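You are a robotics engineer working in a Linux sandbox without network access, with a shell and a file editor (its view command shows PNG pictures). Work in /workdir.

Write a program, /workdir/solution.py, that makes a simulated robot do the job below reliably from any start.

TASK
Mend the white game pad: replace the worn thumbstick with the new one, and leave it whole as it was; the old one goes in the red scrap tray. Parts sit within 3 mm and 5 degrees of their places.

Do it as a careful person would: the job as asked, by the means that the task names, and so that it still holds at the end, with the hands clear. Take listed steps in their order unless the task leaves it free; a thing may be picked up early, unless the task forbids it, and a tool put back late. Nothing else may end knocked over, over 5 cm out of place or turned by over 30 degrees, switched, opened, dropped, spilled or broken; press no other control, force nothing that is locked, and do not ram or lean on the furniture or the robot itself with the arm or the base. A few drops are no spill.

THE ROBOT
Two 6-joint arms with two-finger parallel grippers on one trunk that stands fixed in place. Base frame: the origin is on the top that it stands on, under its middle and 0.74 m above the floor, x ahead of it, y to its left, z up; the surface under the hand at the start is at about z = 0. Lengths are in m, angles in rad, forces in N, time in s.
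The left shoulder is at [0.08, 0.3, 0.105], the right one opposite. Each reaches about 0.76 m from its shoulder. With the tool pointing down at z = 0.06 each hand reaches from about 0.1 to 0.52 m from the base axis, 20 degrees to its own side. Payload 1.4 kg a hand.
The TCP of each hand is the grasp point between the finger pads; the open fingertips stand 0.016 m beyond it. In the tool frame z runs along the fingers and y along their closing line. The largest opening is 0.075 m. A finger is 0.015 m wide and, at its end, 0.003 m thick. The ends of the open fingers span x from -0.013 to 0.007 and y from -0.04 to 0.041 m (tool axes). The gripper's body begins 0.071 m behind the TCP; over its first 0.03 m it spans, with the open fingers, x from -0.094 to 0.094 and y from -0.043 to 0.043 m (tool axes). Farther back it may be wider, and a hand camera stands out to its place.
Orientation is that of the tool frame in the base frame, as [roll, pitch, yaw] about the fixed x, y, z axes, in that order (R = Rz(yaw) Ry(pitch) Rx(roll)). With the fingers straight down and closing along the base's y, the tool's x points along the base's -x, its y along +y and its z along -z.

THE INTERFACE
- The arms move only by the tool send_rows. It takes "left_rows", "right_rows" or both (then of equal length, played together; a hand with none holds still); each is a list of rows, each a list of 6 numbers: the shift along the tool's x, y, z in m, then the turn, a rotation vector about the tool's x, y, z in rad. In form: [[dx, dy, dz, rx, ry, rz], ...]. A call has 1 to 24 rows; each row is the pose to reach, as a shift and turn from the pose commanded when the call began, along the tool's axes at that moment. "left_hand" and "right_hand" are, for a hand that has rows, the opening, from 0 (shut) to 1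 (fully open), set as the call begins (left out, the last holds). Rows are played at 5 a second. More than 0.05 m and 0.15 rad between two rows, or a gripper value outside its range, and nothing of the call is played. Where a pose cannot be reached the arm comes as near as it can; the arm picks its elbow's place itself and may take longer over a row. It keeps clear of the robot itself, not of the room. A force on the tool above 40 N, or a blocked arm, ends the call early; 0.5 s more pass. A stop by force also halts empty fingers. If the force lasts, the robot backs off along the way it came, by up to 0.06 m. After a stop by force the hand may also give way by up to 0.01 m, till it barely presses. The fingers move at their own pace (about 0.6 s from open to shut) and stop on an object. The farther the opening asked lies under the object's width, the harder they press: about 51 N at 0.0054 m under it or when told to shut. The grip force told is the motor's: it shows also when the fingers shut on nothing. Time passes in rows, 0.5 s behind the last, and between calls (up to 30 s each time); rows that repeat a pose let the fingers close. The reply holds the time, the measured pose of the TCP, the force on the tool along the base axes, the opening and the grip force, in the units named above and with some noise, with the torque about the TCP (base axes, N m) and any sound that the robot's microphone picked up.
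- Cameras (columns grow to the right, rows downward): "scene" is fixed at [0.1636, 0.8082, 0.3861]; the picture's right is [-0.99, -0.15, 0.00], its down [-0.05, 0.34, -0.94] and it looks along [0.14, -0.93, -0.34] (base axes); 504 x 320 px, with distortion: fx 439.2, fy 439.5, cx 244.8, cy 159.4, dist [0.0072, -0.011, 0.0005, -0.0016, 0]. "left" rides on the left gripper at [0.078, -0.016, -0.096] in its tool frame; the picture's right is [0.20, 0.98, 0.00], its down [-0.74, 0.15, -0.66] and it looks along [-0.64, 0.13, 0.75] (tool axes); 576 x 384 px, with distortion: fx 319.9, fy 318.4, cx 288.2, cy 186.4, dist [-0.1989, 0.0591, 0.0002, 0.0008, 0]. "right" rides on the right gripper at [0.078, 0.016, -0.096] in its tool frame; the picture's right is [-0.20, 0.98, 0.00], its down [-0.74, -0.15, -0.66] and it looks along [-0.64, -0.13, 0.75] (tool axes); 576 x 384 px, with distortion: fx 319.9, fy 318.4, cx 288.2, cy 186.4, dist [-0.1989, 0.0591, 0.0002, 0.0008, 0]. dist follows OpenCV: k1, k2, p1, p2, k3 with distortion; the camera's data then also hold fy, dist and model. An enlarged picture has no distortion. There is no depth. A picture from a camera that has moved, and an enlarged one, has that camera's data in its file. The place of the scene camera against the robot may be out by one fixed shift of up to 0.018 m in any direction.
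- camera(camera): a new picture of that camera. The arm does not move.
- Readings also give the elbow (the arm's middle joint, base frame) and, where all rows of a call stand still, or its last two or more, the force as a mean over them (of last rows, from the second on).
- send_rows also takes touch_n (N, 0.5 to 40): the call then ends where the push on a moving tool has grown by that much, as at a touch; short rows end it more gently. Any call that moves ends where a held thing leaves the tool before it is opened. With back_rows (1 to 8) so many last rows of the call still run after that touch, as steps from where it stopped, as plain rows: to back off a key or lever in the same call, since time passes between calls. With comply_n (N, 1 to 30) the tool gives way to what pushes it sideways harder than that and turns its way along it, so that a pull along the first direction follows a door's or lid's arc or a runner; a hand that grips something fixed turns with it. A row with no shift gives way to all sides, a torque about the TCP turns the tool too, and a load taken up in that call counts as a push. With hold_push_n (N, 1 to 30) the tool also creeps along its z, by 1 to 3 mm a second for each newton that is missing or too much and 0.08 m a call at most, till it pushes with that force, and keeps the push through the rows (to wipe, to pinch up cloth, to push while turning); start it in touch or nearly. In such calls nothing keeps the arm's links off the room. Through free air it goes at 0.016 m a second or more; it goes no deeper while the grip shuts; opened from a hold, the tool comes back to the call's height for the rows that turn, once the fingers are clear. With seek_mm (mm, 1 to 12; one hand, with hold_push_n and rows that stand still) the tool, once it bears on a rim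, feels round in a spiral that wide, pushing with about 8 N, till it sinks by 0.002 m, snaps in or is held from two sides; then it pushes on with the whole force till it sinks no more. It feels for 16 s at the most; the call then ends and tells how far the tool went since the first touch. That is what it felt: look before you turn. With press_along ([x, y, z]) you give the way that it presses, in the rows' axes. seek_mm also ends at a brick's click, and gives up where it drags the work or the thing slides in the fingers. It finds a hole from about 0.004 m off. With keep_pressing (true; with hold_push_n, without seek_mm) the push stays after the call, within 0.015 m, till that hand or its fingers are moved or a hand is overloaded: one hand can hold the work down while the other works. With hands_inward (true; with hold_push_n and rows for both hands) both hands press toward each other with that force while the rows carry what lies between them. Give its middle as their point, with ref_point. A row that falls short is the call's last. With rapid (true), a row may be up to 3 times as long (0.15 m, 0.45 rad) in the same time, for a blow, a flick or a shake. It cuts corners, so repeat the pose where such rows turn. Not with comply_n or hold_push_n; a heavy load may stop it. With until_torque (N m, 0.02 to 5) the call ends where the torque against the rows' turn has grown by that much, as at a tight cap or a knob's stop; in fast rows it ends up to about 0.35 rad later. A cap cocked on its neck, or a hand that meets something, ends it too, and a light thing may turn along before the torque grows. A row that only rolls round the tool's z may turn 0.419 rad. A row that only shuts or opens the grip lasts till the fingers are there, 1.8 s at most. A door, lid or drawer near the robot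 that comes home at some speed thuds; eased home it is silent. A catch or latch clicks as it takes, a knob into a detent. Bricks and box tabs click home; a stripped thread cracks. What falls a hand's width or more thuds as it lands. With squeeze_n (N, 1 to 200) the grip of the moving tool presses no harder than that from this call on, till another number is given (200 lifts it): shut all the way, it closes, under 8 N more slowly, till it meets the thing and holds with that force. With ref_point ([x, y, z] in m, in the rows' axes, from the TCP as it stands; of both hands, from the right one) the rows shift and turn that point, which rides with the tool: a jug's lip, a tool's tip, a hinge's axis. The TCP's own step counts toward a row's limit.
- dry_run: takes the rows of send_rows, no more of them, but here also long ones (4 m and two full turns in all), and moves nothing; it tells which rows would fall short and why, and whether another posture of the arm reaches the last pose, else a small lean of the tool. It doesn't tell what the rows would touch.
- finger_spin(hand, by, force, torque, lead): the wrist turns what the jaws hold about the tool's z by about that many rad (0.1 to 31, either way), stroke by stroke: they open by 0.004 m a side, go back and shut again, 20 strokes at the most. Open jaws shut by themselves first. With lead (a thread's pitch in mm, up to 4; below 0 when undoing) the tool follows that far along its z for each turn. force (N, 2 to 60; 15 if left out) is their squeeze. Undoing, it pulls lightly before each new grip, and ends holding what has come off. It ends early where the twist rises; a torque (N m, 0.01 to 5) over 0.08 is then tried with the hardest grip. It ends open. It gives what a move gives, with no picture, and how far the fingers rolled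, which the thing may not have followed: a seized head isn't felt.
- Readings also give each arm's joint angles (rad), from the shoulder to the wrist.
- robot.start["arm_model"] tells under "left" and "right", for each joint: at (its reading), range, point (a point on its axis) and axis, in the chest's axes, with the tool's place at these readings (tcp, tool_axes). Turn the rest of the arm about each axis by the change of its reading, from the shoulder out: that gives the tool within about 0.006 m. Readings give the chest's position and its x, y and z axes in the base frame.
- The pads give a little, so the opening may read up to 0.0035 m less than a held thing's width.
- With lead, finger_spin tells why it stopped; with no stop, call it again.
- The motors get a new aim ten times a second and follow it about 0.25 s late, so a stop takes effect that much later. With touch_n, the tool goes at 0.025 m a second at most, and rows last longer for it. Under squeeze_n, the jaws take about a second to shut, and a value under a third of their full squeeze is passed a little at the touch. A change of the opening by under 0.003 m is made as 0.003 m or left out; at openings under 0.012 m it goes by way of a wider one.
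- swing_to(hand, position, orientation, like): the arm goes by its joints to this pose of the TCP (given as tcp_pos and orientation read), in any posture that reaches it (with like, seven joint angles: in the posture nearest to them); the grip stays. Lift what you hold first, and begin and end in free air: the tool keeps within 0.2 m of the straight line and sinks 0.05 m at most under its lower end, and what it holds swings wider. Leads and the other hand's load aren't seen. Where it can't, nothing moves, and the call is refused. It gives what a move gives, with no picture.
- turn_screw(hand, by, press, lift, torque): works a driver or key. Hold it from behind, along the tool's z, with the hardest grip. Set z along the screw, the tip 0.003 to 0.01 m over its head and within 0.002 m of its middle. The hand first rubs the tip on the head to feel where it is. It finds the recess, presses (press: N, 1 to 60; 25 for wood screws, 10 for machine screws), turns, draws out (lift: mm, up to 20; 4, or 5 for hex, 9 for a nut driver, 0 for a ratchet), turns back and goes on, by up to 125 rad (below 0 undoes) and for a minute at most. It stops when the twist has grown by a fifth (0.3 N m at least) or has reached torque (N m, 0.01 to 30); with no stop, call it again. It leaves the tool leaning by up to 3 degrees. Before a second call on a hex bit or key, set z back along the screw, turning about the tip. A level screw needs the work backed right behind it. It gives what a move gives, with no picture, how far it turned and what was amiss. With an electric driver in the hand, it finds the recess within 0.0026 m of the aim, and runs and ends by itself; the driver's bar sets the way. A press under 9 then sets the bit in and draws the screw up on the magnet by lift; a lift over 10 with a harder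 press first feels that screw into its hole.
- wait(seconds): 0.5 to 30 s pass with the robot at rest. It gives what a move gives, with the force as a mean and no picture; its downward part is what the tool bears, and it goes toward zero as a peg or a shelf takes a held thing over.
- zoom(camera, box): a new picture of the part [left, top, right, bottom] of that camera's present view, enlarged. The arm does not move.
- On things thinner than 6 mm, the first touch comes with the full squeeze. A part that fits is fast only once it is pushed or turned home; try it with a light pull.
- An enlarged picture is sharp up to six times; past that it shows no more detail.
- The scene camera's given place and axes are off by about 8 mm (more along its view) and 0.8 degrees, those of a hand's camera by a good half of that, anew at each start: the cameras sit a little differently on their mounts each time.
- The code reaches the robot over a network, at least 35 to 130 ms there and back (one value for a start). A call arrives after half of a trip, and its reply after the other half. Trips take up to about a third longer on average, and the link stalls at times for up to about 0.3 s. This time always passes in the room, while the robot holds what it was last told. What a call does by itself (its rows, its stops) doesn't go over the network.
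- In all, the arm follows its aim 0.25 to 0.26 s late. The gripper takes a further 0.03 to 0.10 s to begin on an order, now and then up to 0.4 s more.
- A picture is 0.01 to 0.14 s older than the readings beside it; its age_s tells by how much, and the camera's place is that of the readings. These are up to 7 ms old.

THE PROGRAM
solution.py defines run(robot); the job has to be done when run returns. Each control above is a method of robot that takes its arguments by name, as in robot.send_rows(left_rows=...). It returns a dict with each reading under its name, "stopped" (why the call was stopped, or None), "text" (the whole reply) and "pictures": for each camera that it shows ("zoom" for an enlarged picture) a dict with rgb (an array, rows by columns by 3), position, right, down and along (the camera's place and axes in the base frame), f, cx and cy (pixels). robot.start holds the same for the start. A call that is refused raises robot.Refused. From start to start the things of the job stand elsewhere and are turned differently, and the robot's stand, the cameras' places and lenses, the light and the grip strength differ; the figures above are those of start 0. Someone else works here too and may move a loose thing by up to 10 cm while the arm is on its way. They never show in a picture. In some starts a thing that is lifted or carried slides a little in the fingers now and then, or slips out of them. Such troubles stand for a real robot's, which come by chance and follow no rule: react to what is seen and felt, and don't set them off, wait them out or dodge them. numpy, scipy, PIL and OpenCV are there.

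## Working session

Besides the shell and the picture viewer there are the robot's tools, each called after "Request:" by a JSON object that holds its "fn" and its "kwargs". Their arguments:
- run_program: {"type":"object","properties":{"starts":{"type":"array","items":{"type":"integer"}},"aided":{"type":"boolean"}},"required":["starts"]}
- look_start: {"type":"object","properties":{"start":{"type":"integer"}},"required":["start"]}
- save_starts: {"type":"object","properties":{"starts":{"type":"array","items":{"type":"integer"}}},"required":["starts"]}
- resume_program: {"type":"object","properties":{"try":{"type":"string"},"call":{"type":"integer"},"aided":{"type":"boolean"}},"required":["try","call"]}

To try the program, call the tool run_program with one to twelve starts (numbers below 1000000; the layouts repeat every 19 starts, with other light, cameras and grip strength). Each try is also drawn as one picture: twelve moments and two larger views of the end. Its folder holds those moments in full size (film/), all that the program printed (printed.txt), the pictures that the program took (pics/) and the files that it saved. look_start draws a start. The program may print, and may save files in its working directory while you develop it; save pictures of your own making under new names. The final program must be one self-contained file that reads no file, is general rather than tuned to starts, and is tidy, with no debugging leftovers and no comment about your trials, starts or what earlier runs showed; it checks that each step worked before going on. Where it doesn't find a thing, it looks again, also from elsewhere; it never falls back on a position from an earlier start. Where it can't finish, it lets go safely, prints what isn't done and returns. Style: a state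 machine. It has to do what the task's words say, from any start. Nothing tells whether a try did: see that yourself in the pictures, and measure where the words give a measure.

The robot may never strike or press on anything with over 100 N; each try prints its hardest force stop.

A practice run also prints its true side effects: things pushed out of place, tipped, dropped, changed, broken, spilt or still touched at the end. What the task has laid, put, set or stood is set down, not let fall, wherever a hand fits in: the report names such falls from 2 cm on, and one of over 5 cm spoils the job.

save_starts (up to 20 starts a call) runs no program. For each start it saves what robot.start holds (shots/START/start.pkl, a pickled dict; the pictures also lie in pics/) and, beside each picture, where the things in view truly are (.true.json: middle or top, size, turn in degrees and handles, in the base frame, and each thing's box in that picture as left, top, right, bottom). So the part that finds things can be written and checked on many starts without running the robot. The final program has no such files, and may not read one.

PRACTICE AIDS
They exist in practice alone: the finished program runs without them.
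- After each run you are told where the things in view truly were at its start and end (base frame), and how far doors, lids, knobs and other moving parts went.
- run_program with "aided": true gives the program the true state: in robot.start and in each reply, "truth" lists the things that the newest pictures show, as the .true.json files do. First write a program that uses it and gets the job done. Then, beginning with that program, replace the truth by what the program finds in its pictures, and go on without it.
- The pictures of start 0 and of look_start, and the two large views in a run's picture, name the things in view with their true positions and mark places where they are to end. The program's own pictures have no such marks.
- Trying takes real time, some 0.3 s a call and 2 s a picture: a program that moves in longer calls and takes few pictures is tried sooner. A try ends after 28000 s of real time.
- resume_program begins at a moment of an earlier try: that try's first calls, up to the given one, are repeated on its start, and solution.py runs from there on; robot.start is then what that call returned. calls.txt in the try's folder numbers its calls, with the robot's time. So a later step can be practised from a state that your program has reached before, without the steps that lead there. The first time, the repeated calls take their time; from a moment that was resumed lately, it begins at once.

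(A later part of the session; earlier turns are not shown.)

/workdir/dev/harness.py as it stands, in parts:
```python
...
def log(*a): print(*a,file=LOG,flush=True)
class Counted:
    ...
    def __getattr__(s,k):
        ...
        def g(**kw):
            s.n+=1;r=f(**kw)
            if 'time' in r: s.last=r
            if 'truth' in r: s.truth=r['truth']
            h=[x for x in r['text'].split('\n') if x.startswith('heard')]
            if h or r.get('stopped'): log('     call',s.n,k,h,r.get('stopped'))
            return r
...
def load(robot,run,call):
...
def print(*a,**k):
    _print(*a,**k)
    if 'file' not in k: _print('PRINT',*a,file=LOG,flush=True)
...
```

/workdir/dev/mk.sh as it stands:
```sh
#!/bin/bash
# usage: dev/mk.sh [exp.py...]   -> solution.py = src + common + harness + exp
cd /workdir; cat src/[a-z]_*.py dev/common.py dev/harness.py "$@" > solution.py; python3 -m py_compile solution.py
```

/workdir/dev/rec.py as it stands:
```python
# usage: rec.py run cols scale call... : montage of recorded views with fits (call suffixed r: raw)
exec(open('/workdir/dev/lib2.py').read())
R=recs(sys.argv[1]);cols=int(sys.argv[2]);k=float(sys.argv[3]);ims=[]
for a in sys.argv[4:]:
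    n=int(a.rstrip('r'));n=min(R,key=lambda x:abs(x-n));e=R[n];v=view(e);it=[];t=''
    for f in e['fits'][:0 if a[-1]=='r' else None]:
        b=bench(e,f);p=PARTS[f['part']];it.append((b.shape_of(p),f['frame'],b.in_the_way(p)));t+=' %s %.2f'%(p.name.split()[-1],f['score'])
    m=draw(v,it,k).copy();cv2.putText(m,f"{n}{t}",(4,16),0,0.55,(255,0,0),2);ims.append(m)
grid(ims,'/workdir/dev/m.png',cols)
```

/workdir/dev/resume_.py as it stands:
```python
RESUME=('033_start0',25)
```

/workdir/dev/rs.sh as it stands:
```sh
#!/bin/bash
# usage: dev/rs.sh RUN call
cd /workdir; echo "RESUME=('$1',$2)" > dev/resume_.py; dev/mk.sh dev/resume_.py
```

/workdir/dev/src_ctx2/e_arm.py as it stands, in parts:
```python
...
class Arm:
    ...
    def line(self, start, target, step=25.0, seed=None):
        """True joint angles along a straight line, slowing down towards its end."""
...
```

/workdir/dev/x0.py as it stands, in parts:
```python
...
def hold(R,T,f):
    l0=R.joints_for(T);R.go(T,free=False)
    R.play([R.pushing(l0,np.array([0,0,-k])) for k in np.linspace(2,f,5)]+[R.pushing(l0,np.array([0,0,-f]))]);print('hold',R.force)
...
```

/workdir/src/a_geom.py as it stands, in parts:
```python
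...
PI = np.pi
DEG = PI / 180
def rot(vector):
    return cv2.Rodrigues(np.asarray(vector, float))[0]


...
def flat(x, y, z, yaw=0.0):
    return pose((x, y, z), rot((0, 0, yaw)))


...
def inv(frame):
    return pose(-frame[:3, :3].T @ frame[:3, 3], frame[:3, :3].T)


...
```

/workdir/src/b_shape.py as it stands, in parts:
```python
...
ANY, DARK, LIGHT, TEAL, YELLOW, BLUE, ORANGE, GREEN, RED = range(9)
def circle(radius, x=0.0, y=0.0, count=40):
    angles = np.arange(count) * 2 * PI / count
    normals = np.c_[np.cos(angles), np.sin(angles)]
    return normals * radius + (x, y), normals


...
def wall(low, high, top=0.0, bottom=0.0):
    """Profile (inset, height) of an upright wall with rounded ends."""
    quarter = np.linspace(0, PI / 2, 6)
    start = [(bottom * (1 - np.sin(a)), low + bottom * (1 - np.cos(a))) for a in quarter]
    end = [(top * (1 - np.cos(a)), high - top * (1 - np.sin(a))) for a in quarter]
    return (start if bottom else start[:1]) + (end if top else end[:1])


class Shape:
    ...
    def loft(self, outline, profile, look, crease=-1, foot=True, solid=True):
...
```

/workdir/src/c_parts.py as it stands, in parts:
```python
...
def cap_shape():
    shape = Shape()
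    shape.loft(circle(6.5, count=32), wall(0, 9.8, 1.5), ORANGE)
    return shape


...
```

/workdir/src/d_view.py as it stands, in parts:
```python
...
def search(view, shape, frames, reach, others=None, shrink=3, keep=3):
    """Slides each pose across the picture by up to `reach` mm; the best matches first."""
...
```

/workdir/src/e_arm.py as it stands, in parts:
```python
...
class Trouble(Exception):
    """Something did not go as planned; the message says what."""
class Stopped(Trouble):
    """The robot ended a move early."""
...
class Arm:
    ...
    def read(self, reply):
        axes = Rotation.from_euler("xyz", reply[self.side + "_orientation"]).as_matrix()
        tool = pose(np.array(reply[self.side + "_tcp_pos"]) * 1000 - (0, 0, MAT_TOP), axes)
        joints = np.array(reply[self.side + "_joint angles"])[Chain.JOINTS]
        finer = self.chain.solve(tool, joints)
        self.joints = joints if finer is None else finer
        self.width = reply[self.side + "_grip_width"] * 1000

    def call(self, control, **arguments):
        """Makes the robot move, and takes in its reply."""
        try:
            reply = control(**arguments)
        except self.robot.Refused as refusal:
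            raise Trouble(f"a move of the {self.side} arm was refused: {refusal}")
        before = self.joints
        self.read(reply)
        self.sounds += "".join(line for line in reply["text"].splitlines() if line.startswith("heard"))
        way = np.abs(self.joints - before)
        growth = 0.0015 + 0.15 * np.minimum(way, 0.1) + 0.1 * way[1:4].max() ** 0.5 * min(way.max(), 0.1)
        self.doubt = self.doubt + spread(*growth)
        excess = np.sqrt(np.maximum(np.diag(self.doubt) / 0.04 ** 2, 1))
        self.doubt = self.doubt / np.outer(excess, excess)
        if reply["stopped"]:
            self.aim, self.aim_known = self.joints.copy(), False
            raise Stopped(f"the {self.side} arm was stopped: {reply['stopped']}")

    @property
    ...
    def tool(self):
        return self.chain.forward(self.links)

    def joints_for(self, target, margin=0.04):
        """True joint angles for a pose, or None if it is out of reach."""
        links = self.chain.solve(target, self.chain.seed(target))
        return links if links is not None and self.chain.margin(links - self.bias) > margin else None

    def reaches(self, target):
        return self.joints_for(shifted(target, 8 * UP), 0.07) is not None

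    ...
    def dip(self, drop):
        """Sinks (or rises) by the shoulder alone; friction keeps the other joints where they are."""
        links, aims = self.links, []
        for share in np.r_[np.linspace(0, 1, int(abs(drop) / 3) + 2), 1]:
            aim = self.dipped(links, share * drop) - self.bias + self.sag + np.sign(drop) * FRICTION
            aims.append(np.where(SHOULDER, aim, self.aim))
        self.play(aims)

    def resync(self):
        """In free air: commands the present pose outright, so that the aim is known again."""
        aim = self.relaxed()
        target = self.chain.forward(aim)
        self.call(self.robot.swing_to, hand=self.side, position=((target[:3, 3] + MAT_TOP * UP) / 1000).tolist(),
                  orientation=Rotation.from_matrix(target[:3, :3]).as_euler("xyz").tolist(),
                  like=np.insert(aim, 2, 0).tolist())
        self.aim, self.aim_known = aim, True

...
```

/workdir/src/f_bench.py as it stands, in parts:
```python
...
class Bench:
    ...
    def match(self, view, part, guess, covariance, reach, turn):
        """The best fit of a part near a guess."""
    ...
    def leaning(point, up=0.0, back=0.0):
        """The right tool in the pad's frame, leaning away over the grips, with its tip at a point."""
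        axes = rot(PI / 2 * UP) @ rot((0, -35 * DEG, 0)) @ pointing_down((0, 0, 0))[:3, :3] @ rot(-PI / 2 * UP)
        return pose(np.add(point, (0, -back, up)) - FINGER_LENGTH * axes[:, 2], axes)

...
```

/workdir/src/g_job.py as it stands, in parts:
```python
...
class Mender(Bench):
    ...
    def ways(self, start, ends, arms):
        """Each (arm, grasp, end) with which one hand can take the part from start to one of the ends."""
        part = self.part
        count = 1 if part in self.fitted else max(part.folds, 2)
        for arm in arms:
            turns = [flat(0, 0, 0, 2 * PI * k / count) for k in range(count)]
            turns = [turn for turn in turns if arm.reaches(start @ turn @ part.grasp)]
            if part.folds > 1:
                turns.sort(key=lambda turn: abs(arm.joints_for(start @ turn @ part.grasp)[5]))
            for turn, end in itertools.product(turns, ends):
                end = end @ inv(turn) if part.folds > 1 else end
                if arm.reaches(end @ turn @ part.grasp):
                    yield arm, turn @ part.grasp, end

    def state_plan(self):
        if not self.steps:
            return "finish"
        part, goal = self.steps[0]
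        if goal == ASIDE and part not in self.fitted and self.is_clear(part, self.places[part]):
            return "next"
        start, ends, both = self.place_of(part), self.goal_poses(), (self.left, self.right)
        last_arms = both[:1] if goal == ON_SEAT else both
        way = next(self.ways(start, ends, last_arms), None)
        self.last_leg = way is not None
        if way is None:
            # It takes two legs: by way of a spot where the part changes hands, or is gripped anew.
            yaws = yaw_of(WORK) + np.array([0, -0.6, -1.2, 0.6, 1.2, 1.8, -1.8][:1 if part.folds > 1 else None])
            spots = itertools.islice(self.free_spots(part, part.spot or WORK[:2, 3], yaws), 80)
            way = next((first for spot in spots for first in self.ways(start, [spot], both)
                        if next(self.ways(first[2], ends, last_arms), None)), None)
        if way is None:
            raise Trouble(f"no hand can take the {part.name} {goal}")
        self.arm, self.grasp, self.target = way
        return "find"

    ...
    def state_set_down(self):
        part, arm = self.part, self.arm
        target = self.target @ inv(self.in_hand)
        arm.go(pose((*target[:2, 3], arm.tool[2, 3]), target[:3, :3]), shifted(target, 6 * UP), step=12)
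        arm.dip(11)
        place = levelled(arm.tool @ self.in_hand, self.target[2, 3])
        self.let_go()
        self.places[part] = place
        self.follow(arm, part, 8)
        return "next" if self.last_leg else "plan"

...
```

```bash
cd /workdir && cat runs/035_start0/log.txt | cut -c1-400
```

```text
[61] CARRY ('direction cross', 'aside') t=137 real=46
[[ -2.    0.1 -10.   24.9 -44.9   7. ]
 [ -1.4   0.1 -26.5  25.6 -50.9   7.1]
 [ -3.3   4.5 -18.   13.4 -60.9  11.3]
 [ 10.6  15.5 -15.8   5.  -63.1  14.2]
 [ 24.9  24.5 -15.1   1.8 -63.3  15.3]
 [ 39.2  33.6 -14.4  -1.5 -63.4  16.4]
 [ 53.4  42.7 -13.8  -5.1 -63.6  17.5]
 [ 62.   48.3 -13.5  -7.4 -63.2  18.1]
 [ 66.4  50.9 -13.3  -8.2 -62.9  18.5]
 [ 67.6  51.7 -13.1  -8.5 -63.7  18.6]
 [ 67.6  51.7 -13.1  -8.5 -63.7  18.6]]
time: 138.3
left_tcp_pos: [0.2938, 0.1145, 0.0884]
left_orientation: [-3.117, 0.044, 2.608]
left_contact_force: [-0.2, 0.0, -3.7]
left_torque: [-0.08, -0.1, 0.02]
left_grip_width: 0.022
left_gripper_force: 42.8
left_joint angles: [0.644, 0.232, 0.0, 1.705, 1.159, 1.552, 0.108]
left_elbow: [0.124, 0.2522, 0.3619]
left hand out of reach, approached as far as the arm can: row 2 (row 2: the arm would meet the other arm; short by 0.008 m and 0.0 rad)
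right_tcp_pos: [0.3148, 0.0748, 0.0707]
right_orientation: [-2.47, -0.016, -0.583]
right_contact_force: [-4.2, -6.1, 11.1]
right_torque: [0.06, 0.1, 0.09]
right_grip_width: 0.0
right_gripper_force: 37.8
right_joint angles: [1.101, 0.216, 0.0, 2.021, 
   #63 l cross 0.70 len 601 d [ 0.   0.  -0.  -0.   0.1  0. ]
```

```bash
cd /workdir && cat > dev/ed.py <<'E'
def sub(f,a,b,n=1):
    import glob
    f=glob.glob(f'/workdir/src/{f}_*.py')[0] if len(f)==1 else f
    s=open(f).read();assert a in s,(f,a);open(f,'w').write(s.replace(a,b,n))
E
python3 - <<'E'
exec(open('dev/ed.py').read())
sub('e','''        if reply["stopped"]:
            self.aim, self.aim_known = self.joints.copy(), False
            raise Stopped(f"the {self.side} arm was stopped: {reply['stopped']}")
''','''        reason = reply["stopped"] or next((line for line in lines if "out of reach" in line), None)
        if reason:
            self.aim, self.aim_known = self.joints.copy(), False
            raise Stopped(f"the {self.side} arm was stopped: {reason}")
''')
sub('e','''        before = self.joints
        self.read(reply)
        self.sounds += "".join(line for line in reply["text"].splitlines() if line.startswith("heard"))
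''','''        before, lines = self.joints, reply["text"].splitlines()
        self.read(reply)
        self.sounds += "".join(line for line in lines if line.startswith("heard"))
''')
sub('e','''    def resync(self):''','''    def touch_down(self):
        """Sinks until something bears the hand or its load."""
        for _ in range(4):
            height = self.tool[2, 3]
            self.dip(9)
            if height - self.tool[2, 3] < 4.5:
                return
        raise Trouble(f"the {self.side} hand finds nothing to bear on")

    def resync(self):''')
sub('f','rot((0, -35 * DEG, 0))','rot((0, -48 * DEG, 0))')
sub('g','        arm.dip(11)\n','        arm.touch_down()\n')
sub('dev/harness.py',"if x.startswith('heard')]","if x.startswith('heard') or 'reach' in x]")
E
dev/rs.sh 034_start0 39
```

```text
(no output)
```

Request:
{"fn": "resume_program", "kwargs": {"try": "034_start0", "call": 39}}

```text
start 0: the program ran to its end; ended at 498 s after 250 calls; force stops 0; side effects: gamepad lock is still touched; picture: runs/036_start0/film.png
truly, at the start (base frame, m): game pad body middle [0.262, 0.23, 0.029], turned -82.0 degrees; thumbstick middle [0.225, -0.045, 0.027], turned -90.0 degrees; thumbstick middle [0.281, 0.206, 0.041], turned -82.0 degrees; stick bracket middle [0.282, 0.233, 0.029], turned -82.0 degrees; face plate middle [0.285, 0.233, 0.033], turned -82.0 degrees; direction cross middle [0.287, 0.285, 0.051], turned -82.0 degrees; button disc middle [0.301, 0.184, 0.052], turned -82.0 degrees; worn thumbstick middle [0.274, 0.258, 0.041], turned -82.0 degrees; red scrap tray middle [0.305, -0.14, 0.019], turned -90.0 degrees; beige work mat middle [0.305, 0.115, 0.003], turned -90.0 degrees; game pad leaflet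 middle [0.589, 0.149, 0.133], turned -93.0 degrees; white usb plug middle [0.424, 0.6, 0.006], turned 180.0 degrees; blue usb plug middle [0.461, 0.6, 0.006], turned -180.0 degrees; blue usb plug middle [0.499, 0.6, 0.006], turned 180.0 degrees
truly, at the end (base frame, m): game pad body middle [0.326, 0.071, 0.029], turned -34.0 degrees; thumbstick middle [0.313, 0.099, 0.041], turned -124.0 degrees; thumbstick middle [0.356, 0.07, 0.041], turned -34.0 degrees; stick bracket middle [0.336, 0.088, 0.029], turned -33.0 degrees; lock cap middle [0.342, 0.096, 0.039], turned -28.0 degrees; face plate middle [0.373, 0.214, 0.019], turned -32.0 degrees; direction cross middle [0.258, 0.2, 0.011], turned -32.0 degrees; button disc middle [0.25, 0.25, 0.011], turned -33.0 degrees; worn thumbstick middle [0.309, -0.139, 0.031], turned 1.0 degrees; red scrap tray top [0.305, -0.14, 0.01], turned -90.0 degrees; beige work mat middle [0.305, 0.115, 0.003], turned -90.0 degrees; red scrap tray middle [0.305, -0.14, 0.019], turned -90.0 degrees; game pad leaflet middle [0.589, 0.149, 0.133], turned -93.0 degrees
Done: game pad to the work place
Done: direction cross aside
Done: button disc aside
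Done: face plate aside
Done: lock cap aside
Done: stick bracket aside
Done: worn thumbstick into the tray
Done: new thumbstick onto its seat
Done: stick bracket onto its seat
Trouble in state 'fit': the lock cap is not in the fingers as it should be
```

```bash
cd /workdir && cat runs/036_start0/log.txt | cut -c1-200
```

```text
[39] NEXT ('game pad', 'to the work place') t=106 real=27
PRINT Done: game pad to the work place
[39] PLAN ('direction cross', 'aside') t=106 real=27
   way left [282. 108.  40. -35.   0.] -> [250. 185.   0. -35.   0.] True
[39] FIND ('direction cross', 'aside') t=106 real=27
   #41 l pad 0.80 len 1396 d [ 2.1  0.6  1.4  0.1 -0.3 -0.1]
[41] STEADY ('direction cross', 'aside') t=109 real=29
   #45 r pad 0.68 len 1697 d [ 1.1 30.7  8.   1.1  0.4  0.3]
   #47 r pad 0.71 len 1621 d [-1.9  0.1 -0.9 -0.1  0.  -0. ]
   from z 53.2
   dip 4 z 53.3 [-2.1 -5.7  2.7]
   strain right -10.0 [-2.9  0.6  2.7  0.1 -0.6  0.2] [-3.5 -4.  11.5]
[50] GRASP ('direction cross', 'aside') t=127 real=45
   land [ 0.5 -0.1  0.2  0.1  0.2  0.1] sag [-1. -4. -1. -2. -1. -1.]
   #52 l pad 0.78 len 1411 d [-0.1 -0.  -0.6  0.   0.  -0.1]
   grip (0, 45) w 22.0
[53] PULL ('direction cross', 'aside') t=132 real=52
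     call 54 send_rows ['heard: pop'] None
   strain left 6 [-0.1 -0.  -3.5 -0.  -0.5  0.1] [ 1.8 -1.8 -2.2]
   #55 l cross 0.69 len 601 d [ 1.1  0.3 -1.4 -0.2 -0.4 -0.2]
   #56 l pad 0.73 len 956 d [-1.1  0.9 -2.1  0.1  0.4 -0. ]
   MEASURE [ 2.2  0.3  3.8 -0.3 -1.2 -0.2]
[56] LIFT ('direction cross', 'aside') t=134 real=56
   #57 l cross 0.69 len 600 d [-0.1  0.   0.1 -0.  -0.2  0.1]
   #58 l pad 0.72 len 964 d [-0.2  0.  -0.3  0.   0.1 -0. ]
   MEASURE [ 2.2  0.2  4.2 -0.3 -1.5 -0. ]
   #60 l cross 0.69 len 602 d [-0.3 -0.3  0.4 -0.9  0.3 -0.6]
   #61 l pad 0.73 len 1039 d [ 0.5 -0.6  2.  -0.  -0.2  0. ]
   MEASURE [-0.1 -0.  13.1 -1.1  0.4 -0.6]
[61] CARRY ('direction cross', 'aside') t=137 real=64
   #63 l cross 0.72 len 601 d [ 0.  -0.  -0.  -0.2 -0.1 -0.1]
[63] SET_DOWN ('direction cross', 'aside') t=140 real=69
   from z 23.8
   dip 9 z 19.4 [-2.4  3.9  9.1]
   grip (36,) w 36.0
   #68 l cross 0.61 len 771 d [-0.6  0.8  0.5 -0.1 -0.5  0.8]
[68] NEXT ('direction cross', 'aside') t=148 real=81
PRINT Done: direction cross aside
[68] PLAN ('button disc', 'aside') t=148 real=81
   way left [366.  50.  40. -35.   0.] -> [245. 240.   0. -35.   0.] True
[68] FIND ('button disc', 'aside') t=148 real=82
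   #70 l pad 0.81 len 1262 d [-2.2 -1.9 -3.7 -0.3  0.4 -0.4]
[70] STEADY ('button disc', 'aside') t=152 real=88
[70] GRASP ('button disc', 'aside') t=152 real=88
   land [-0.1  0.5  1.1 -0.   0.  -0.1] sag [-1. -5. -2. -1. -2. -1.]
   #72 l pad 0.78 len 1582 d [ 0.9 -0.2 -0.5 -0.1 -0.  -0. ]
   grip (0, 45) w 22.4
[73] PULL ('button disc', 'aside') t=158 real=96
     call 74 send_rows ['heard: pop'] None
   strain left 6 [-0.2  0.  -7.8  0.1 -1.  -0.1] [ 1.5 -0.3 -2.8]
   #75 l disc 0.67 len 1012 d [ 0.4  0.2 -0.7  0.3 -1.3  0.2]
   #76 l pad 0.78 len 1163 d [-0.4  0.5  0.7 -0.  -0.   0.2]
   MEASURE [ 1.1 -0.1  6.3  0.1 -2.2  0.1]
[76] LIFT ('button disc', 'aside') t=159 real=100
   #77 l disc 0.67 len 1026 d [ 0.1  0.  -0.1  0.1 -0.1 -0.1]
   #78 l pad 0.78 len 1163 d [-0.1  0.   0.1 -0.   0.   0. ]
   MEASURE [ 1.3 -0.1  6.1  0.2 -2.4  0. ]
   #80 l disc 0.69 len 1026 d [-0.  -0.   0.1  0.1 -0.  -0.1]
   #81 l pad 0.78 len 1188 d [-0.6  0.  -0.6  0.   0.  -0. ]
   MEASURE [ 1.7  0.1 18.1 -0.1 -0.8 -0.3]
[81] CARRY ('button disc', 'aside') t=162 real=108
   #83 l disc 0.71 len 1014 d [-0.1 -0.   0.3 -0.1  0.1  0.2]
[83] SET_DOWN ('button disc', 'aside') t=167 real=116
   from z 22.8
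   dip 9 z 21.2 [-2.8  0.5 11.8]
   grip (38,) w 37.4
   #88 l disc 0.79 len 1325 d [-0.5 -0.1  4.1  0.3 -0.3 -0.1]
[88] NEXT ('button disc', 'aside') t=174 real=128
PRINT Done: button disc aside
[88] PLAN ('face plate', 'aside') t=174 real=128
   way left [317.  73.  14. -35.   0.] -> [365. 200.   0. -35.   0.] True
[88] FIND ('face plate', 'aside') t=174 real=128
   #90 l pad 0.73 len 1537 d [ 2.5  1.  -4.3  0.2  0.4 -0.1]
[90] STEADY ('face plate', 'aside') t=178 real=135
   strain right 0 [ 2.7 -3.4  0.7  0.5  0.9 -0.3] [-0.1  0.3 -0.1]
   #95 r pad 0.63 len 1063 d [ 5.4 20.1  2.7  0.2  0.4  0.7]
   #97 r pad 0.63 len 1431 d [-3.3 -1.  -0.7 -0.3  0.   0. ]
   from z 43.5
   dip 4 z 43.4 [-0.7 -5.3  2.4]
   strain right -10.0 [-2.8  0.5  1.8  0.2 -0.4  0.2] [-2.3 -5.6  9.7]
[100] GRASP ('face plate', 'aside') t=196 real=153
   land [ 1.   1.1 -0.8 -0.  -0.2 -0.1] sag [ 0. -1. -6.  1. -2. -1.]
   #102 l pad 0.76 len 2144 d [ 0.2 -0.5 -0.8 -0.2 -0.1 -0. ]
   land [ 0.2 -0.3  0.1 -0.2 -0.1 -0. ] sag [-1.  1. -8.  3. -4. -2.]
   #104 l pad 0.75 len 2137 d [ 0.2 -0.1  0.2 -0.  -0.1 -0. ]
   grip (0, 45) w 57.0
[105] PULL ('face plate', 'aside') t=205 real=168
   strain left 6 [ 0.4 -0.  -0.6 -0.   0.1  0.1] [ 1.7 -1.6 -4.5]
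     call 107 send_rows ['heard: pop'] None
   strain left 9 [ -1.4  -0.2 -11.8   0.   -1.8   0.1] [-0.1 -0.3 -3.3]
   #108 l plate 0.75 len 1623 d [ 0.3  0.   0.8  0.4 -0.3  0.1]
   #109 l pad 0.69 len 614 d [-0.   1.1  0.6  0.1 -0.2 -0. ]
   MEASURE [ 2.2 -0.3 11.3  0.3 -1.8  0.1]
[109] LIFT ('face plate', 'aside') t=208 real=174
   #110 l plate 0.77 len 1590 d [ 0.   0.   0.   0.1 -0.   0. ]
   #111 l pad 0.72 len 606 d [-0.1  0.  -0.   0.  -0.  -0. ]
   MEASURE [ 2.3 -0.3 11.4  0.3 -1.8  0.1]
   #113 l plate 0.77 len 1626 d [-0.   0.  -0.1 -0.   0.1 -0. ]
   #114 l pad 0.70 len 567 d [-0.7 -0.  -0.3  0.   0.1 -0.3]
   MEASURE [ 1.6  0.5 27.8 -0.1 -0.  -0. ]
[114] CARRY ('face plate', 'aside') t=211 real=183
   #116 l plate 0.75 len 1626 d [-0.1 -0.   0.1  0.1  0.  -0. ]
[116] SET_DOWN ('face plate', 'aside') t=215 real=191
   from z 27.8
   dip 9 z 22.2 [-2.8  0.   5.9]
   from z 22.2
   dip 9 z 21.9 [-6.4  1.5  7.9]
   grip (75,) w 74.9
   #122 l plate 0.86 len 1777 d [-1.   0.2 -0.4  0.2  0.5 -0.1]
[122] NEXT ('face plate', 'aside') t=224 real=207
PRINT Done: face plate aside
[122] PLAN ('lock cap', 'aside') t=224 real=207
   way left [324.  79.  27. -36.   0.] -> [255. 295.   0. -35.   0.] True
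[122] FIND ('lock cap', 'aside') t=224 real=207
   #124 l pad 0.72 len 2326 d [ 4.1  1.3  2.5 -0.2  0.1  0.2]
[124] STEADY ('lock cap', 'aside') t=230 real=215
[124] GRASP ('lock cap', 'aside') t=230 real=215
   land [ 0.6  0.2  0.2 -0.1  0.   0.1] sag [-1.  0. -8.  2. -3. -1.]
   #126 l pad 0.73 len 2441 d [-0.5 -0.2 -1.  -0.1 -0.  -0.1]
   grip (0, 45) w 11.9
[127] PULL ('lock cap', 'aside') t=236 real=224
   strain left 6 [-0.6 -0.3 -0.8  0.  -0.  -0.2] [ 5.7 -3.  -3.9]
     call 129 send_rows ['heard: pop'] None
   strain left 9 [  0.8  -4.1 -16.1   2.7   0.4  -0.1] [-1.1  0.1 -4. ]
   #130 l cap 0.98 len 191 d [-0.1  0.5 -1.2  0.1 -0.  -0. ]
   #131 l pad 0.75 len 2512 d [ 0.8  0.9  0.6 -0.  -0.1  0.1]
   MEASURE [ 4.4 -1.3 14.6 -0.3 -2.6  0. ]
[131] LIFT ('lock cap', 'aside') t=239 real=230
   #132 l cap 0.99 len 191 d [-0.   0.1 -0.1 -0.1  0.   0. ]
   #133 l pad 0.74 len 2491 d [-0.1  0.  -0.  -0.   0.  -0. ]
   MEASURE [ 4.5 -1.3 14.5 -0.4 -2.6  0. ]
   #135 l cap 0.99 len 191 d [-0.   0.1 -0.1 -0.3  0.   0. ]
   #136 l pad 0.73 len 2389 d [-0.8 -0.5 -0.7 -0.   0.1 -0.2]
   MEASURE [ 1.3 -0.5 16.7 -0.6 -0.   0. ]
[136] CARRY ('lock cap', 'aside') t=241 real=237
   #138 l cap 0.99 len 179 d [-0.   0.  -0.1 -0.2  0.   0. ]
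[138] SET_DOWN ('lock cap', 'aside') t=246 real=246
   from z 25.3
   dip 9 z 21.5 [-4.   0.6 12.3]
   grip (25,) w 24.8
   #143 l cap 0.94 len 455 d [-0.2 -0.2  2.3 -0.  -0.  -0. ]
[143] NEXT ('lock cap', 'aside') t=253 real=258
PRINT Done: lock cap aside
[143] PLAN ('stick bracket', 'aside') t=253 real=258
   way left [324.  71.  19. -36.   0.] -> [365. 290.   0. -35.   0.] True
[143] FIND ('stick bracket', 'aside') t=253 real=258
   strain right 0 [ 1.6 -3.1  0.7  0.5  0.9 -0.3] [ 0.2  2.  -0.1]
   #149 l pad 0.81 len 2123 d [-0.6 -2.  -3.2 -0.  -0.3 -0.1]
[149] GRASP ('stick bracket', 'aside') t=272 real=271
   land [-0.2  0.4 -0.6  0.2 -0.  -0. ] sag [ 0.  1. -7.  1. -2. -0.]
   #151 l pad 0.75 len 2655 d [ 0.8 -0.7 -0.6  0.  -0.2  0. ]
   land [ 0.2  0.5 -0.1  0.1  0.   0.1] sag [ 1.  1. -7.  1. -1.  1.]
   #153 l pad 0.73 len 2666 d [-0.1 -0.1  0.1 -0.  -0.   0. ]
   grip (0, 45) w 43.0
[154] LIFT ('stick bracket', 'aside') t=280 real=279
   #155 l bracket 0.80 len 1402 d [ 0.6 -0.  -0.7  0.4 -0.3  0.1]
   #156 l pad 0.72 len 1731 d [-0.1 -0.1  0.2  0.  -0.  -0.1]
   MEASURE [ 0.7  0.4 -0.7  0.4 -0.3  0.1]
   land [-0.6 -0.2  0.1  0.  -0.3  0.2] sag [ 0.  2. -9.  4. -1.  2.]
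   land [-0.5 -0.6 -0.4  0.1 -0.1  0.1] sag [ 0.  2. -8.  4.  0.  3.]
   land [ 1.3 -0.5  3.8 -0.2  0.5  0.2] sag [ -1.  -1. -12.   7.  -1.   4.]
   land [ 1.1  0.4  1.5  0.   0.3 -0.3] sag [ -1.  -2. -14.   7.  -1.   2.]
   land [-1.2  0.6 -2.1 -0.  -0.4  0. ] sag [ -0.   0. -12.   7.  -2.   2.]
   land [-0.2  0.6  1.3 -0.   0.1 -0.4] sag [  1.  -1. -13.   8.  -2.   0.]
   land [ 0.  -0.1 -1.4 -0.1  0.1  0.1] sag [ 0. -2. -9.  4. -2.  1.]
   #165 l bracket 0.80 len 1379 d [ 0.5  0.  -0.3  0.1  0.5 -0. ]
   #166 l pad 0.75 len 1819 d [-0.1  0.6 -0.1  0.1 -0.1  0. ]
   MEASURE [-0.4 -0.5 14.7  0.2  1.6 -0.2]
   land [-0.2 -0.3  1.1 -0.1  0.2  0. ] sag [-0. -4. -8.  4. -3.  0.]
   #168 l bracket 0.81 len 1382 d [ 0.  0.  0. -0. -0. -0.]
   #169 l pad 0.74 len 1823 d [ 0.5 -0.1  0.   0.  -0.1  0. ]
   MEASURE [-1.3 -0.  12.3  0.2  1.2 -0.1]
   from z 49.6
   dip -13 z 61.2 [ 5.1 -4.6  0.7]
   #172 l bracket 0.77 len 1716 d [ 0.1 -0.  -0.2  0.   0.  -0.1]
   #173 l pad 0.77 len 2042 d [-1.1  0.3  0.6  0.1  0.2 -0.1]
   MEASURE [ 1.7 -0.7 40.6 -0.2 -0.6  0.2]
[173] CARRY ('stick bracket', 'aside') t=309 real=316
   #175 l bracket 0.76 len 1724 d [-0.5 -0.   0.2 -0.5 -0.4 -0.1]
[175] SET_DOWN ('stick bracket', 'aside') t=314 real=322
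   from z 26.1
   dip 9 z 17.0 [-1.  -0.2  4.7]
   from z 17.0
   dip 9 z 15.8 [-5.7  0.4  7. ]
   grip (58,) w 57.7
   #181 l bracket 0.70 len 1771 d [ 0.2  0.2 -2.3  0.2 -0.4  0.1]
[181] NEXT ('stick bracket', 'aside') t=324 real=334
PRINT Done: stick bracket aside
[181] PLAN ('worn thumbstick', 'into the tray') t=324 real=334
   way right [295.  82.  14. -36.   0.] -> [ 312. -140.    4.    0.    0.] True
[181] FIND ('worn thumbstick', 'into the tray') t=324 real=335
   #184 r pad 0.80 len 2362 d [-0.6 13.   1.  -1.5 -0.9  1.4]
[184] GRASP ('worn thumbstick', 'into the tray') t=333 real=343
   land [-0.2 -0.5  3.8  0.3  0.2 -0.1] sag [ 1. -2. -4.  3.  1.  2.]
   #186 r pad 0.74 len 2660 d [-0.3  0.1  0.8 -0.  -0.2  0.2]
   land [ 0.7  0.1  2.5  0.1 -0.2  0.3] sag [-1. -2. -9.  7. -1. -2.]
   #188 r pad 0.74 len 2663 d [ 0.1  0.  -0.1 -0.  -0.  -0. ]
   land [ 0.1 -1.4 -1.5  0.4  0.3 -0.1] sag [ 0. -4. -3.  1.  2. -0.]
   #190 r pad 0.76 len 2646 d [-0.3 -0.1  0.1 -0.  -0.   0. ]
   land [ 0.1 -1.6  0.3  0.3  0.1  0.4] sag [ 0. -1. -8.  1.  2. -4.]
   #192 r pad 0.75 len 2594 d [ 0.1 -0.2 -0.  -0.1  0.  -0.1]
   grip (0, 45) w 15.7
[193] LIFT ('worn thumbstick', 'into the tray') t=349 real=356
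   #194 r thumbstick 0.71 len 1080 d [ 0.6  1.4  0.7  1.9 -1.   0. ]
   #195 r pad 0.80 len 1581 d [-0.2  0.9 -0.1  0.  -0.   0. ]
   MEASURE [ 0.6 -0.2  0.6  2.  -0.9  0.1]
   #197 r thumbstick 0.76 len 1223 d [ 0.3 -0.1 -1.   0.3  0.4 -0.1]
   #198 r pad 0.79 len 1502 d [ 0.9 -0.7  0.2  0.  -0.1 -0. ]
   MEASURE [0.3 3.5 9.1 3.8 0.6 0.2]
[198] CARRY ('worn thumbstick', 'into the tray') t=352 real=363
   #200 r tray 0.78 len 666 d [-0.  13.2 -9.6  0.5  0.5 -1.9]
   #201 r thumbstick 0.83 len 1222 d [ 0.1 -0.2 -0.2 -0.3 -0.   0. ]
[201] SET_DOWN ('worn thumbstick', 'into the tray') t=357 real=373
   from z 57.1
   dip 9 z 54.1 [-2.6 -2.7  6.6]
   grip (32,) w 31.8
   #206 r thumbstick 0.79 len 1451 d [ 0.  -1.9  4.4 -0.6 -0.9 -0.2]
[206] NEXT ('worn thumbstick', 'into the tray') t=367 real=381
PRINT Done: worn thumbstick into the tray
[206] PLAN ('new thumbstick', 'onto its seat') t=367 real=381
   way left [226. -41.  -0.  -1.   0.] -> [307. 100.  14.  56.   0.] True
[206] FIND ('new thumbstick', 'onto its seat') t=367 real=381
   #210 l thumbstick 0.86 len 674 d [-29.3 -16.8   2.2  -0.2   0.2  -1.3]
[210] GRASP ('new thumbstick', 'onto its seat') t=377 real=389
   land [ 0.5 -0.2 -1.2 -0.  -0.1  0.1] sag [-0. -2. -9.  4. -3.  1.]
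   #212 l thumbstick 0.75 len 1941 d [-0.6 -0.5  0.7 -0.5  0.   0. ]
   grip (0, 45) w 15.7
[213] CARRY ('new thumbstick', 'onto its seat') t=384 real=394
   #215 l pad 0.77 len 1599 d [ -0.8 -12.    0.8   0.2   0.8  -0.6]
   #216 l thumbstick 0.63 len 1590 d [-0.3 -0.   0.1 -0.   0.4 -0.4]
[216] FIT ('new thumbstick', 'onto its seat') t=389 real=404
   land [-0.1 -0.   0.4  0.1 -0.1 -0.1] sag [-0. -2. -9.  4. -2.  1.]
   #219 l thumbstick 0.73 len 1590 d [ 0.1 -0.1  0.2 -0.3 -0.1  0.3]
   #220 l pad 0.78 len 2992 d [ 1.6 -2.9  1.4 -0.4 -0.3  0.1]
   MEASURE [-0.6  2.4  7.6 -0.2 -0.5  0.2]
   land [ 0.9  0.4 -0.3 -0.3 -0.2 -0.1] sag [  2.  -0. -11.   6.  -1.   2.]
   land [-0.9 -0.5  1.7  0.3  0.2  0.1] sag [ -0.  -3. -11.   6.  -3.   0.]
   land [-0.2 -0.1 -1.7  0.1  0.1 -0.2] sag [-1. -4. -7.  1. -3. -2.]
   land [ 0.2  0.1 -0.6 -0.4 -0.2  0.2] sag [ -0.  -1. -10.   4.  -3.   0.]
   #225 l thumbstick 0.73 len 1592 d [ 0.1  0.1  0.1  0.1 -0.2  0. ]
   #226 l pad 0.78 len 3071 d [ 0.2 -0.1  0.3 -0.  -0.1  0. ]
   MEASURE [ 1.2 -0.1  9.6 -0.2 -1.1 -0.2]
   from z 69.8
   dip 9.5 z 62.7 [-1.9  0.3  4.3]
   #228 l thumbstick 0.71 len 1588 d [ 0.   0.   0.3 -0.3 -0.1  0. ]
   #229 l pad 0.78 len 3070 d [-0.4 -0.  -0.6  0.   0.1  0. ]
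   MEASURE [-0.4 -0.3  3.3 -0.5  0.  -0.3]
[229] PRESS ('new thumbstick', 'onto its seat') t=412 real=425
   strain left -4.0 [0.1 0.4 3.9 0.5 0.1 0. ] [-2.3  3.3  3. ]
   #231 l thumbstick 0.62 len 1319 d [ 0.  -0.  -0.5  0.6  0.  -0.2]
   #232 l pad 0.78 len 3047 d [-0.2  0.3 -0.1  0.  -0.  -0.1]
   MEASURE [-0.1 -0.4 -0.9  0.2  0.5 -0.4]
   strain left 0 [ 0.6  0.2  0.2  0.1 -0.  -0.2] [-1.  -0.5  0.2]
   grip (32,) w 31.5
[235] INSPECT ('new thumbstick', 'onto its seat') t=419 real=433
   #236 l pad 0.81 len 3885 d [-0.5  1.2  0.6  0.1  0.1  0.1]
   #237 l thumbstick 0.73 len 1523 d [-0.1 -0.1 -0.6  0.3  0.  -0.2]
   OFF new thumbstick [-0.1 -0.1 -0.6  0.3  0.  -0.2]
[237] NEXT ('new thumbstick', 'onto its seat') t=419 real=435
PRINT Done: new thumbstick onto its seat
[237] PLAN ('stick bracket', 'onto its seat') t=419 real=435
   way left [360. 290.   0. -35.   0.] -> [330.  80.  19. -35.   0.] True
[237] FIND ('stick bracket', 'onto its seat') t=419 real=435
   #239 l bracket 0.73 len 1071 d [-3.5 10.2 -4.4 -0.1  0.1  1.5]
[239] GRASP ('stick bracket', 'onto its seat') t=425 real=441
   land [ 1.1  0.3 -1.1 -0.   0.2 -0.1] sag [ 0.  0. -9.  1. -4. -0.]
   #241 l bracket 0.76 len 1905 d [ 1.3 -0.  -0.5  0.5  0.  -0.2]
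   land [-0.5 -0.1 -1.  -0.2 -0.   0.1] sag [-1.  1. -8. -0. -5. -1.]
   #243 l bracket 0.75 len 1919 d [ 0.  -0.1 -0.2  0.2  0.1  0.1]
   grip (0, 45) w 43.0
[244] CARRY ('stick bracket', 'onto its seat') t=435 real=452
   #246 l pad 0.74 len 1587 d [-4.8 -0.7  2.7 -0.   0.2 -0.3]
   #247 l bracket 0.72 len 1727 d [-0.6 -0.1  0.8  0.   0.7 -0.1]
[247] FIT ('stick bracket', 'onto its seat') t=439 real=458
   land [-0.8  1.2  0.9  0.1 -0.1  0.1] sag [ 1.  1. -9.  2. -4.  2.]
   land [ 0.7 -0.3  0.3  0.3  0.   0.3] sag [  1.   2. -11.   3.  -2.   5.]
   land [-0.4 -0.8  1.4 -0.2  0.  -0.1] sag [ -0.   0. -11.   5.  -4.   3.]
   land [-0.3  0.3  0.8 -0.  -0.1  0. ] sag [ -0.   0. -13.   8.  -4.   3.]
   #252 l bracket 0.67 len 1718 d [ 0.5  0.1 -0.7  0.2 -0.5  0.1]
   #253 l pad 0.78 len 2024 d [ 1.2 -0.  -0.3 -0.3  0.   0.2]
   MEASURE [ 0.1  0.2 32.3  0.4 -1.3 -0. ]
   from z 69.6
   dip 9.5 z 58.0 [-4.1  1.6  0.1]
   #255 l bracket 0.71 len 1433 d [-0.5 -0.1  0.8 -0.2  0.5 -0.1]
   #256 l pad 0.61 len 2014 d [-0.2 -0.2 -1.3 -0.   0.2  0.1]
   MEASURE [-2.3  0.2 22.7  0.3  1.1 -0.4]
   land [ 0.6  0.  -0.4  0.   0.2 -0.3] sag [  0.  -0. -12.   5.  -3.   1.]
   land [-1.1  0.  -0.7 -0.1 -0.   0.1] sag [ 0. -2. -8.  3. -4.  1.]
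   land [ 0.4 -0.   1.2  0.   0.3 -0.1] sag [ 1. -4. -8.  3. -3.  1.]
   #260 l bracket 0.74 len 1392 d [ 0.2 -0.  -0.2 -0.  -0.2  0. ]
   #261 l pad 0.76 len 1907 d [ 0.5 -0.1  0.6  0.  -0.2 -0.1]
   MEASURE [ 0.1 -0.   9.2 -0.1 -0.4  0.3]
   from z 45.9
   dip 9.5 z 36.8 [-1.5  0.3  2.7]
   #263 l bracket 0.78 len 1426 d [-0.1  0.1  0.2  0.2  0.1  0.1]
   #264 l pad 0.75 len 1810 d [-0.  -0.2 -0.1 -0.  -0.  -0.1]
   MEASURE [-0.4 -0.1  0.5 -0.   0.8  0.3]
[264] PRESS ('stick bracket', 'onto its seat') t=463 real=489
   strain left -4.0 [-0.1 -0.1  1.1  0.1  0.1 -0. ] [-3.   2.   2.6]
   #266 l bracket 0.82 len 1347 d [-0.   0.  -0.   0.1  0.   0. ]
   #267 l pad 0.76 len 1805 d [ 0.  -0.2 -0.3 -0.1 -0.   0. ]
   MEASURE [-0.3 -0.  -0.4  0.   0.9  0.3]
   strain left 0 [-0.1  0.5 -0.7 -0.2  0.   0. ] [ 0.8 -1.3  1. ]
   grip (58,) w 58.1
[270] INSPECT ('stick bracket', 'onto its seat') t=470 real=498
   #271 l pad 0.77 len 3113 d [-1.1  0.2  0.9  0.1  0.2 -0. ]
   #272 l bracket 0.78 len 1519 d [-0.1  0.1 -0.9  0.5 -0.1  0.3]
   OFF stick bracket [-0.1  0.1 -0.9  0.5 -0.1  0.3]
[272] NEXT ('stick bracket', 'onto its seat') t=470 real=499
PRINT Done: stick bracket onto its seat
[272] PLAN ('lock cap', 'onto its seat') t=470 real=499
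   way left [253. 295.   0. -35.   0.] -> [332.  87.  27.  25.   0.] True
[272] FIND ('lock cap', 'onto its seat') t=470 real=500
   #274 l cap 0.97 len 143 d [-3.   2.9  1.8  0.2 -0.2 -0. ]
[274] GRASP ('lock cap', 'onto its seat') t=475 real=503
   land [-0.1 -0.2 -0.3  0.1  0.3 -0.3] sag [ 1. -6. -5. -0. -3. -1.]
   #276 l cap 0.85 len 493 d [-0.2 -0.8  0.6 -0.   0.4 -0.2]
   grip (0, 45) w 11.5
[277] CARRY ('lock cap', 'onto its seat') t=480 real=509
   #279 l pad 0.71 len 2340 d [ 1.3  1.7 -1.5 -0.2  0.1  0.2]
   #280 l cap 0.99 len 168 d [ 0.1  0.3  0.3 -0.1  0.2 -0. ]
[280] FIT ('lock cap', 'onto its seat') t=484 real=516
   land [ 0.1  0.1 -2.2  0.1 -0.5  0.2] sag [ 0. -2. -7.  1. -4. -1.]
   #282 l cap 0.98 len 168 d [ 0.   0.  -0.1 -0.1  0.2 -0. ]
   #283 l pad 0.69 len 2779 d [-0.1 -0.3 -1.3 -0.1 -0.2 -0.1]
   MEASURE [ 1.   0.4 12.8  0.2 -0.6 -0.1]
   land [ 1.   0.6  1.  -0.   0.1  0.1] sag [  0.  -1. -10.   2.  -4.   0.]
   land [-0.2 -0.2 -0.8  0.2 -0.3  0.1] sag [  0.   1. -11.   4.  -4.   1.]
   #286 l cap 0.99 len 168 d [-0.  -0.   0.1 -0.1  0.1 -0. ]
   #287 l pad 0.70 len 2767 d [ 0.1 -0.2  0.1 -0.  -0.   0. ]
   MEASURE [ 1.   0.1 10.3 -0.  -0.8 -0.2]
   from z 55.3
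   dip 9.5 z 44.8 [-2.1 -0.7  2. ]
   #289 l cap 0.00 len 0 d [ 0.3  0.3 -0.5 -0.   0.1 -0. ]
PRINT Trouble in state 'fit': the lock cap is not in the fingers as it should be
[289] RECOVER ('lock cap', 'onto its seat') t=498 real=533
```

```bash
cd /workdir && python3 dev/rec.py 036_start0 3 1 286 289 287 206 256 237
```

```text
(no output)
```

View /workdir/dev/m.png

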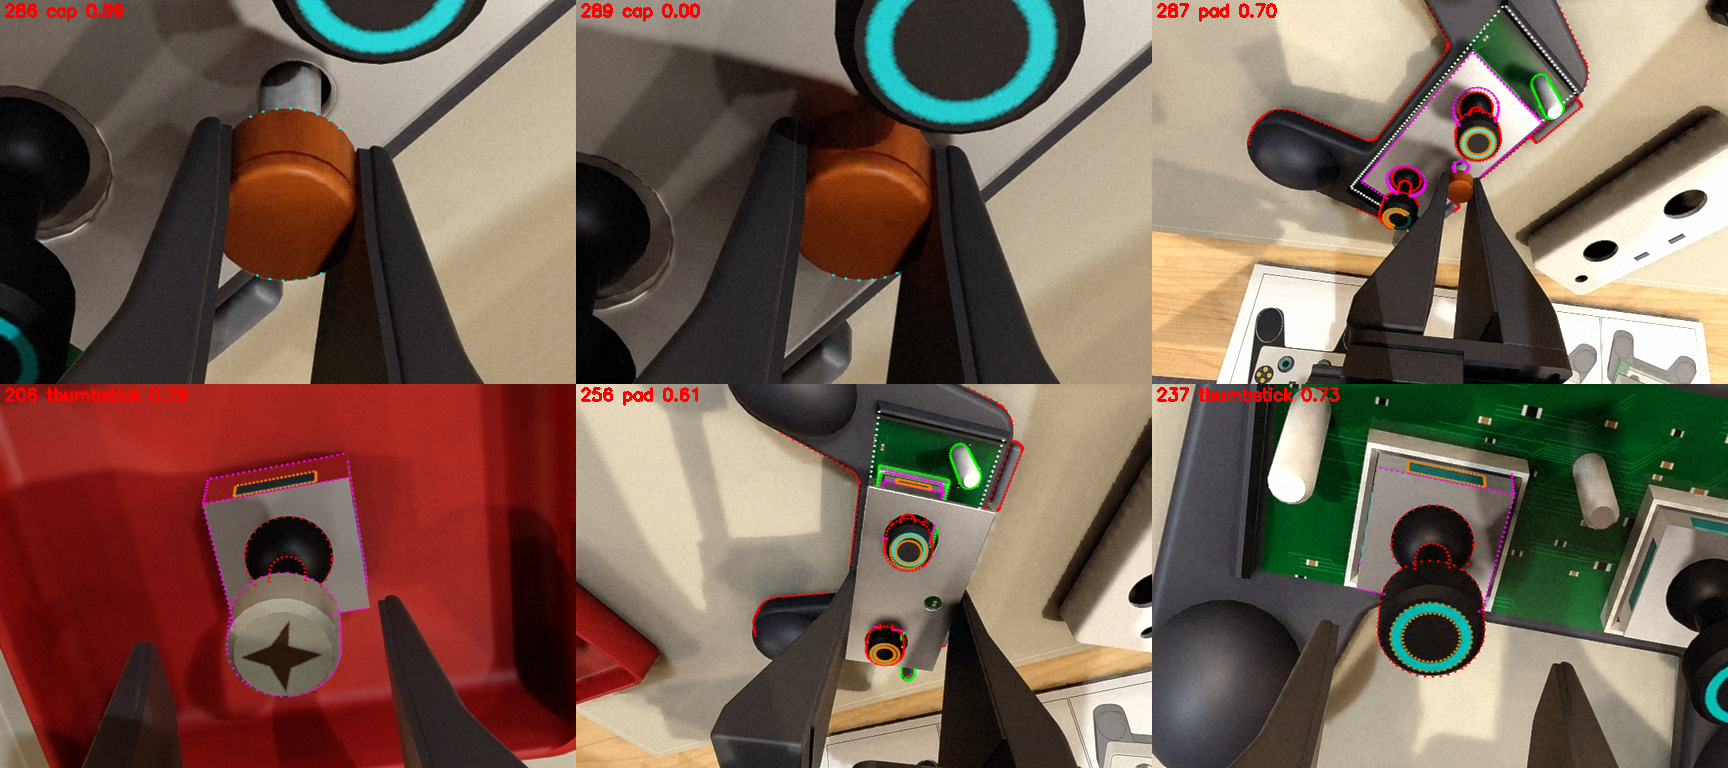

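```bash
cd /workdir && python3 - <<'E'
exec(open('dev/ed.py').read())
sub('c','shape.loft(circle(6.5, count=32), wall(0, 9.8, 1.5), ORANGE)','shape.loft(circle(6.5, count=64), wall(0, 9.8, 1.5), ORANGE)')
sub('g','''        """Each (arm, grasp, end) with which one hand can take the part from start to one of the ends."""
        part = self.part
        count = 1 if part in self.fitted else max(part.folds, 2)
        for arm in arms:
            turns = [flat(0, 0, 0, 2 * PI * k / count) for k in range(count)]
            turns = [turn for turn in turns if arm.reaches(start @ turn @ part.grasp)]
            if part.folds > 1:
                turns.sort(key=lambda turn: abs(arm.joints_for(start @ turn @ part.grasp)[5]))
            for turn, end in itertools.product(turns, ends):
                end = end @ inv(turn) if part.folds > 1 else end
                if arm.reaches(end @ turn @ part.grasp):
                    yield arm, turn @ part.grasp, end
''','''        """Each (arm, grasp, start, end) with which one hand can take the part to one of the ends.

        Of a part that looks the same when turned, the start is given turned to suit the hand.
        """
        part = self.part
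        count = 1 if part in self.fitted else max(part.folds, 2)
        turns = [flat(0, 0, 0, 2 * PI * k / count) for k in range(count)]
        holds = [(part.grasp, start @ turn) if part.folds > 1 else (turn @ part.grasp, start) for turn in turns]
        for arm in arms:
            near = [(grasp, frame) for grasp, frame in holds if arm.reaches(frame @ grasp)]
            if part.folds > 1:
                near.sort(key=lambda hold: max(abs(arm.joints_for(hold[1] @ hold[0])[5]), 1.3))
            for (grasp, frame), end in itertools.product(near, ends):
                if arm.reaches(end @ grasp):
                    yield arm, grasp, frame, end
''')
sub('g','self.ways(first[2], ends','self.ways(first[3], ends')
sub('g','''        self.arm, self.grasp, self.target = way
''','''        self.arm, self.grasp, start, self.target = way
        if part not in self.fitted:
            self.places[part] = start
''')
E
cat > dev/lg.py <<'E'
# usage: lg.py RUN [from [to]] : condensed log;  -v = full
import sys,re,glob
v='-v' in sys.argv;a=[x for x in sys.argv[1:] if x!='-v']
run=sorted(glob.glob(f'/workdir/runs/{a[0]}*/log.txt'))
lo=int(a[1]) if len(a)>1 else 0;hi=int(a[2]) if len(a)>2 else 10**9
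for f in run:
    print(f.split('/')[-2]);n=0;out='';cnt={}
    def flush():
        global out,cnt
        if out: print(out,' '.join(f'{k}x{c}' for k,c in cnt.items()))
        out='';cnt={}
    for l in open(f):
        l=re.sub(r'\s+',' ',l.strip()).replace('[ ','[').replace(' ]',']')
        m=re.match(r'\[(\d+)\] (\w+) (?:\(\'(.*?)\', \'(.*?)\'\))?',l) or None
        k=re.match(r'#(\d+)',l)
        if m: n=int(m[1])
        elif k: n=int(k[1])
        if not lo<=n<=hi: continue
        if v: print(re.sub(r" \('.*?'\)| real=\d+",'',l) if m and m[2]!='PLAN' else l);continue
        if m:
            if m[2]=='PLAN': flush();out=f'[{n}] {m[3]} {m[4]}:'
            elif m[2] in('FIT','PRESS','RECOVER','GRASP','CARRY'): out+=f' {m[2][0].lower() if m[2]!="RECOVER" else "RECOVER"}{n}'
        elif k:
            sc=float(re.search(r' (-?\d\.\d\d) len',l)[1])
            if sc<0.55: out+=f' (#{n} {l.split()[2]} {sc})'
        elif l.startswith('land'): cnt['land']=cnt.get('land',0)+1
        elif l.startswith('PRINT Trouble') or l.startswith('PRINT Not') or l.startswith('OFF') or l.startswith('call') and 'pop' not in l: out+=' <'+l[:140]+'>'
    flush()
E
dev/rs.sh 036_start0 272
```

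```text
(no output)
```

Request:
{"fn": "resume_program", "kwargs": {"try": "036_start0", "call": 272}}

```text
start 0: the program ran to its end; ended at 684 s after 175 calls; force stops 0; side effects: none; picture: runs/037_start0/film.png
truly, at the start (base frame, m): game pad body middle [0.262, 0.23, 0.029], turned -82.0 degrees; thumbstick middle [0.225, -0.045, 0.027], turned -90.0 degrees; thumbstick middle [0.281, 0.206, 0.041], turned -82.0 degrees; stick bracket middle [0.282, 0.233, 0.029], turned -82.0 degrees; face plate middle [0.285, 0.233, 0.033], turned -82.0 degrees; direction cross middle [0.287, 0.285, 0.051], turned -82.0 degrees; button disc middle [0.301, 0.184, 0.052], turned -82.0 degrees; worn thumbstick middle [0.274, 0.258, 0.041], turned -82.0 degrees; red scrap tray middle [0.305, -0.14, 0.019], turned -90.0 degrees; beige work mat middle [0.305, 0.115, 0.003], turned -90.0 degrees; game pad leaflet middle [0.589, 0.149, 0.133], turned -93.0 degrees; white usb plug middle [0.424, 0.6, 0.006], turned 180.0 degrees; blue usb plug middle [0.461, 0.6, 0.006], turned -180.0 degrees; blue usb plug middle [0.499, 0.6, 0.006], turned 180.0 degrees
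truly, at the end (base frame, m): game pad body middle [0.266, 0.222, 0.029], turned -83.0 degrees; thumbstick middle [0.278, 0.249, 0.041], turned -173.0 degrees; thumbstick middle [0.285, 0.198, 0.041], turned -83.0 degrees; stick bracket middle [0.286, 0.224, 0.029], turned -82.0 degrees; face plate middle [0.289, 0.225, 0.033], turned -83.0 degrees; direction cross middle [0.29, 0.276, 0.052], turned -83.0 degrees; button disc middle [0.304, 0.175, 0.052], turned -83.0 degrees; worn thumbstick middle [0.309, -0.139, 0.031], turned 1.0 degrees; red scrap tray top [0.306, -0.14, 0.01], turned -90.0 degrees; red scrap tray middle [0.306, -0.14, 0.019], turned -90.0 degrees; beige work mat middle [0.306, 0.115, 0.003], turned -90.0 degrees; game pad leaflet middle [0.589, 0.149, 0.133], turned -93.0 degrees
Done: stick bracket onto its seat
Done: lock cap onto its seat
Done: face plate onto its seat
Done: direction cross onto its seat
Done: button disc onto its seat
Done: game pad back
The game pad is mended.
```

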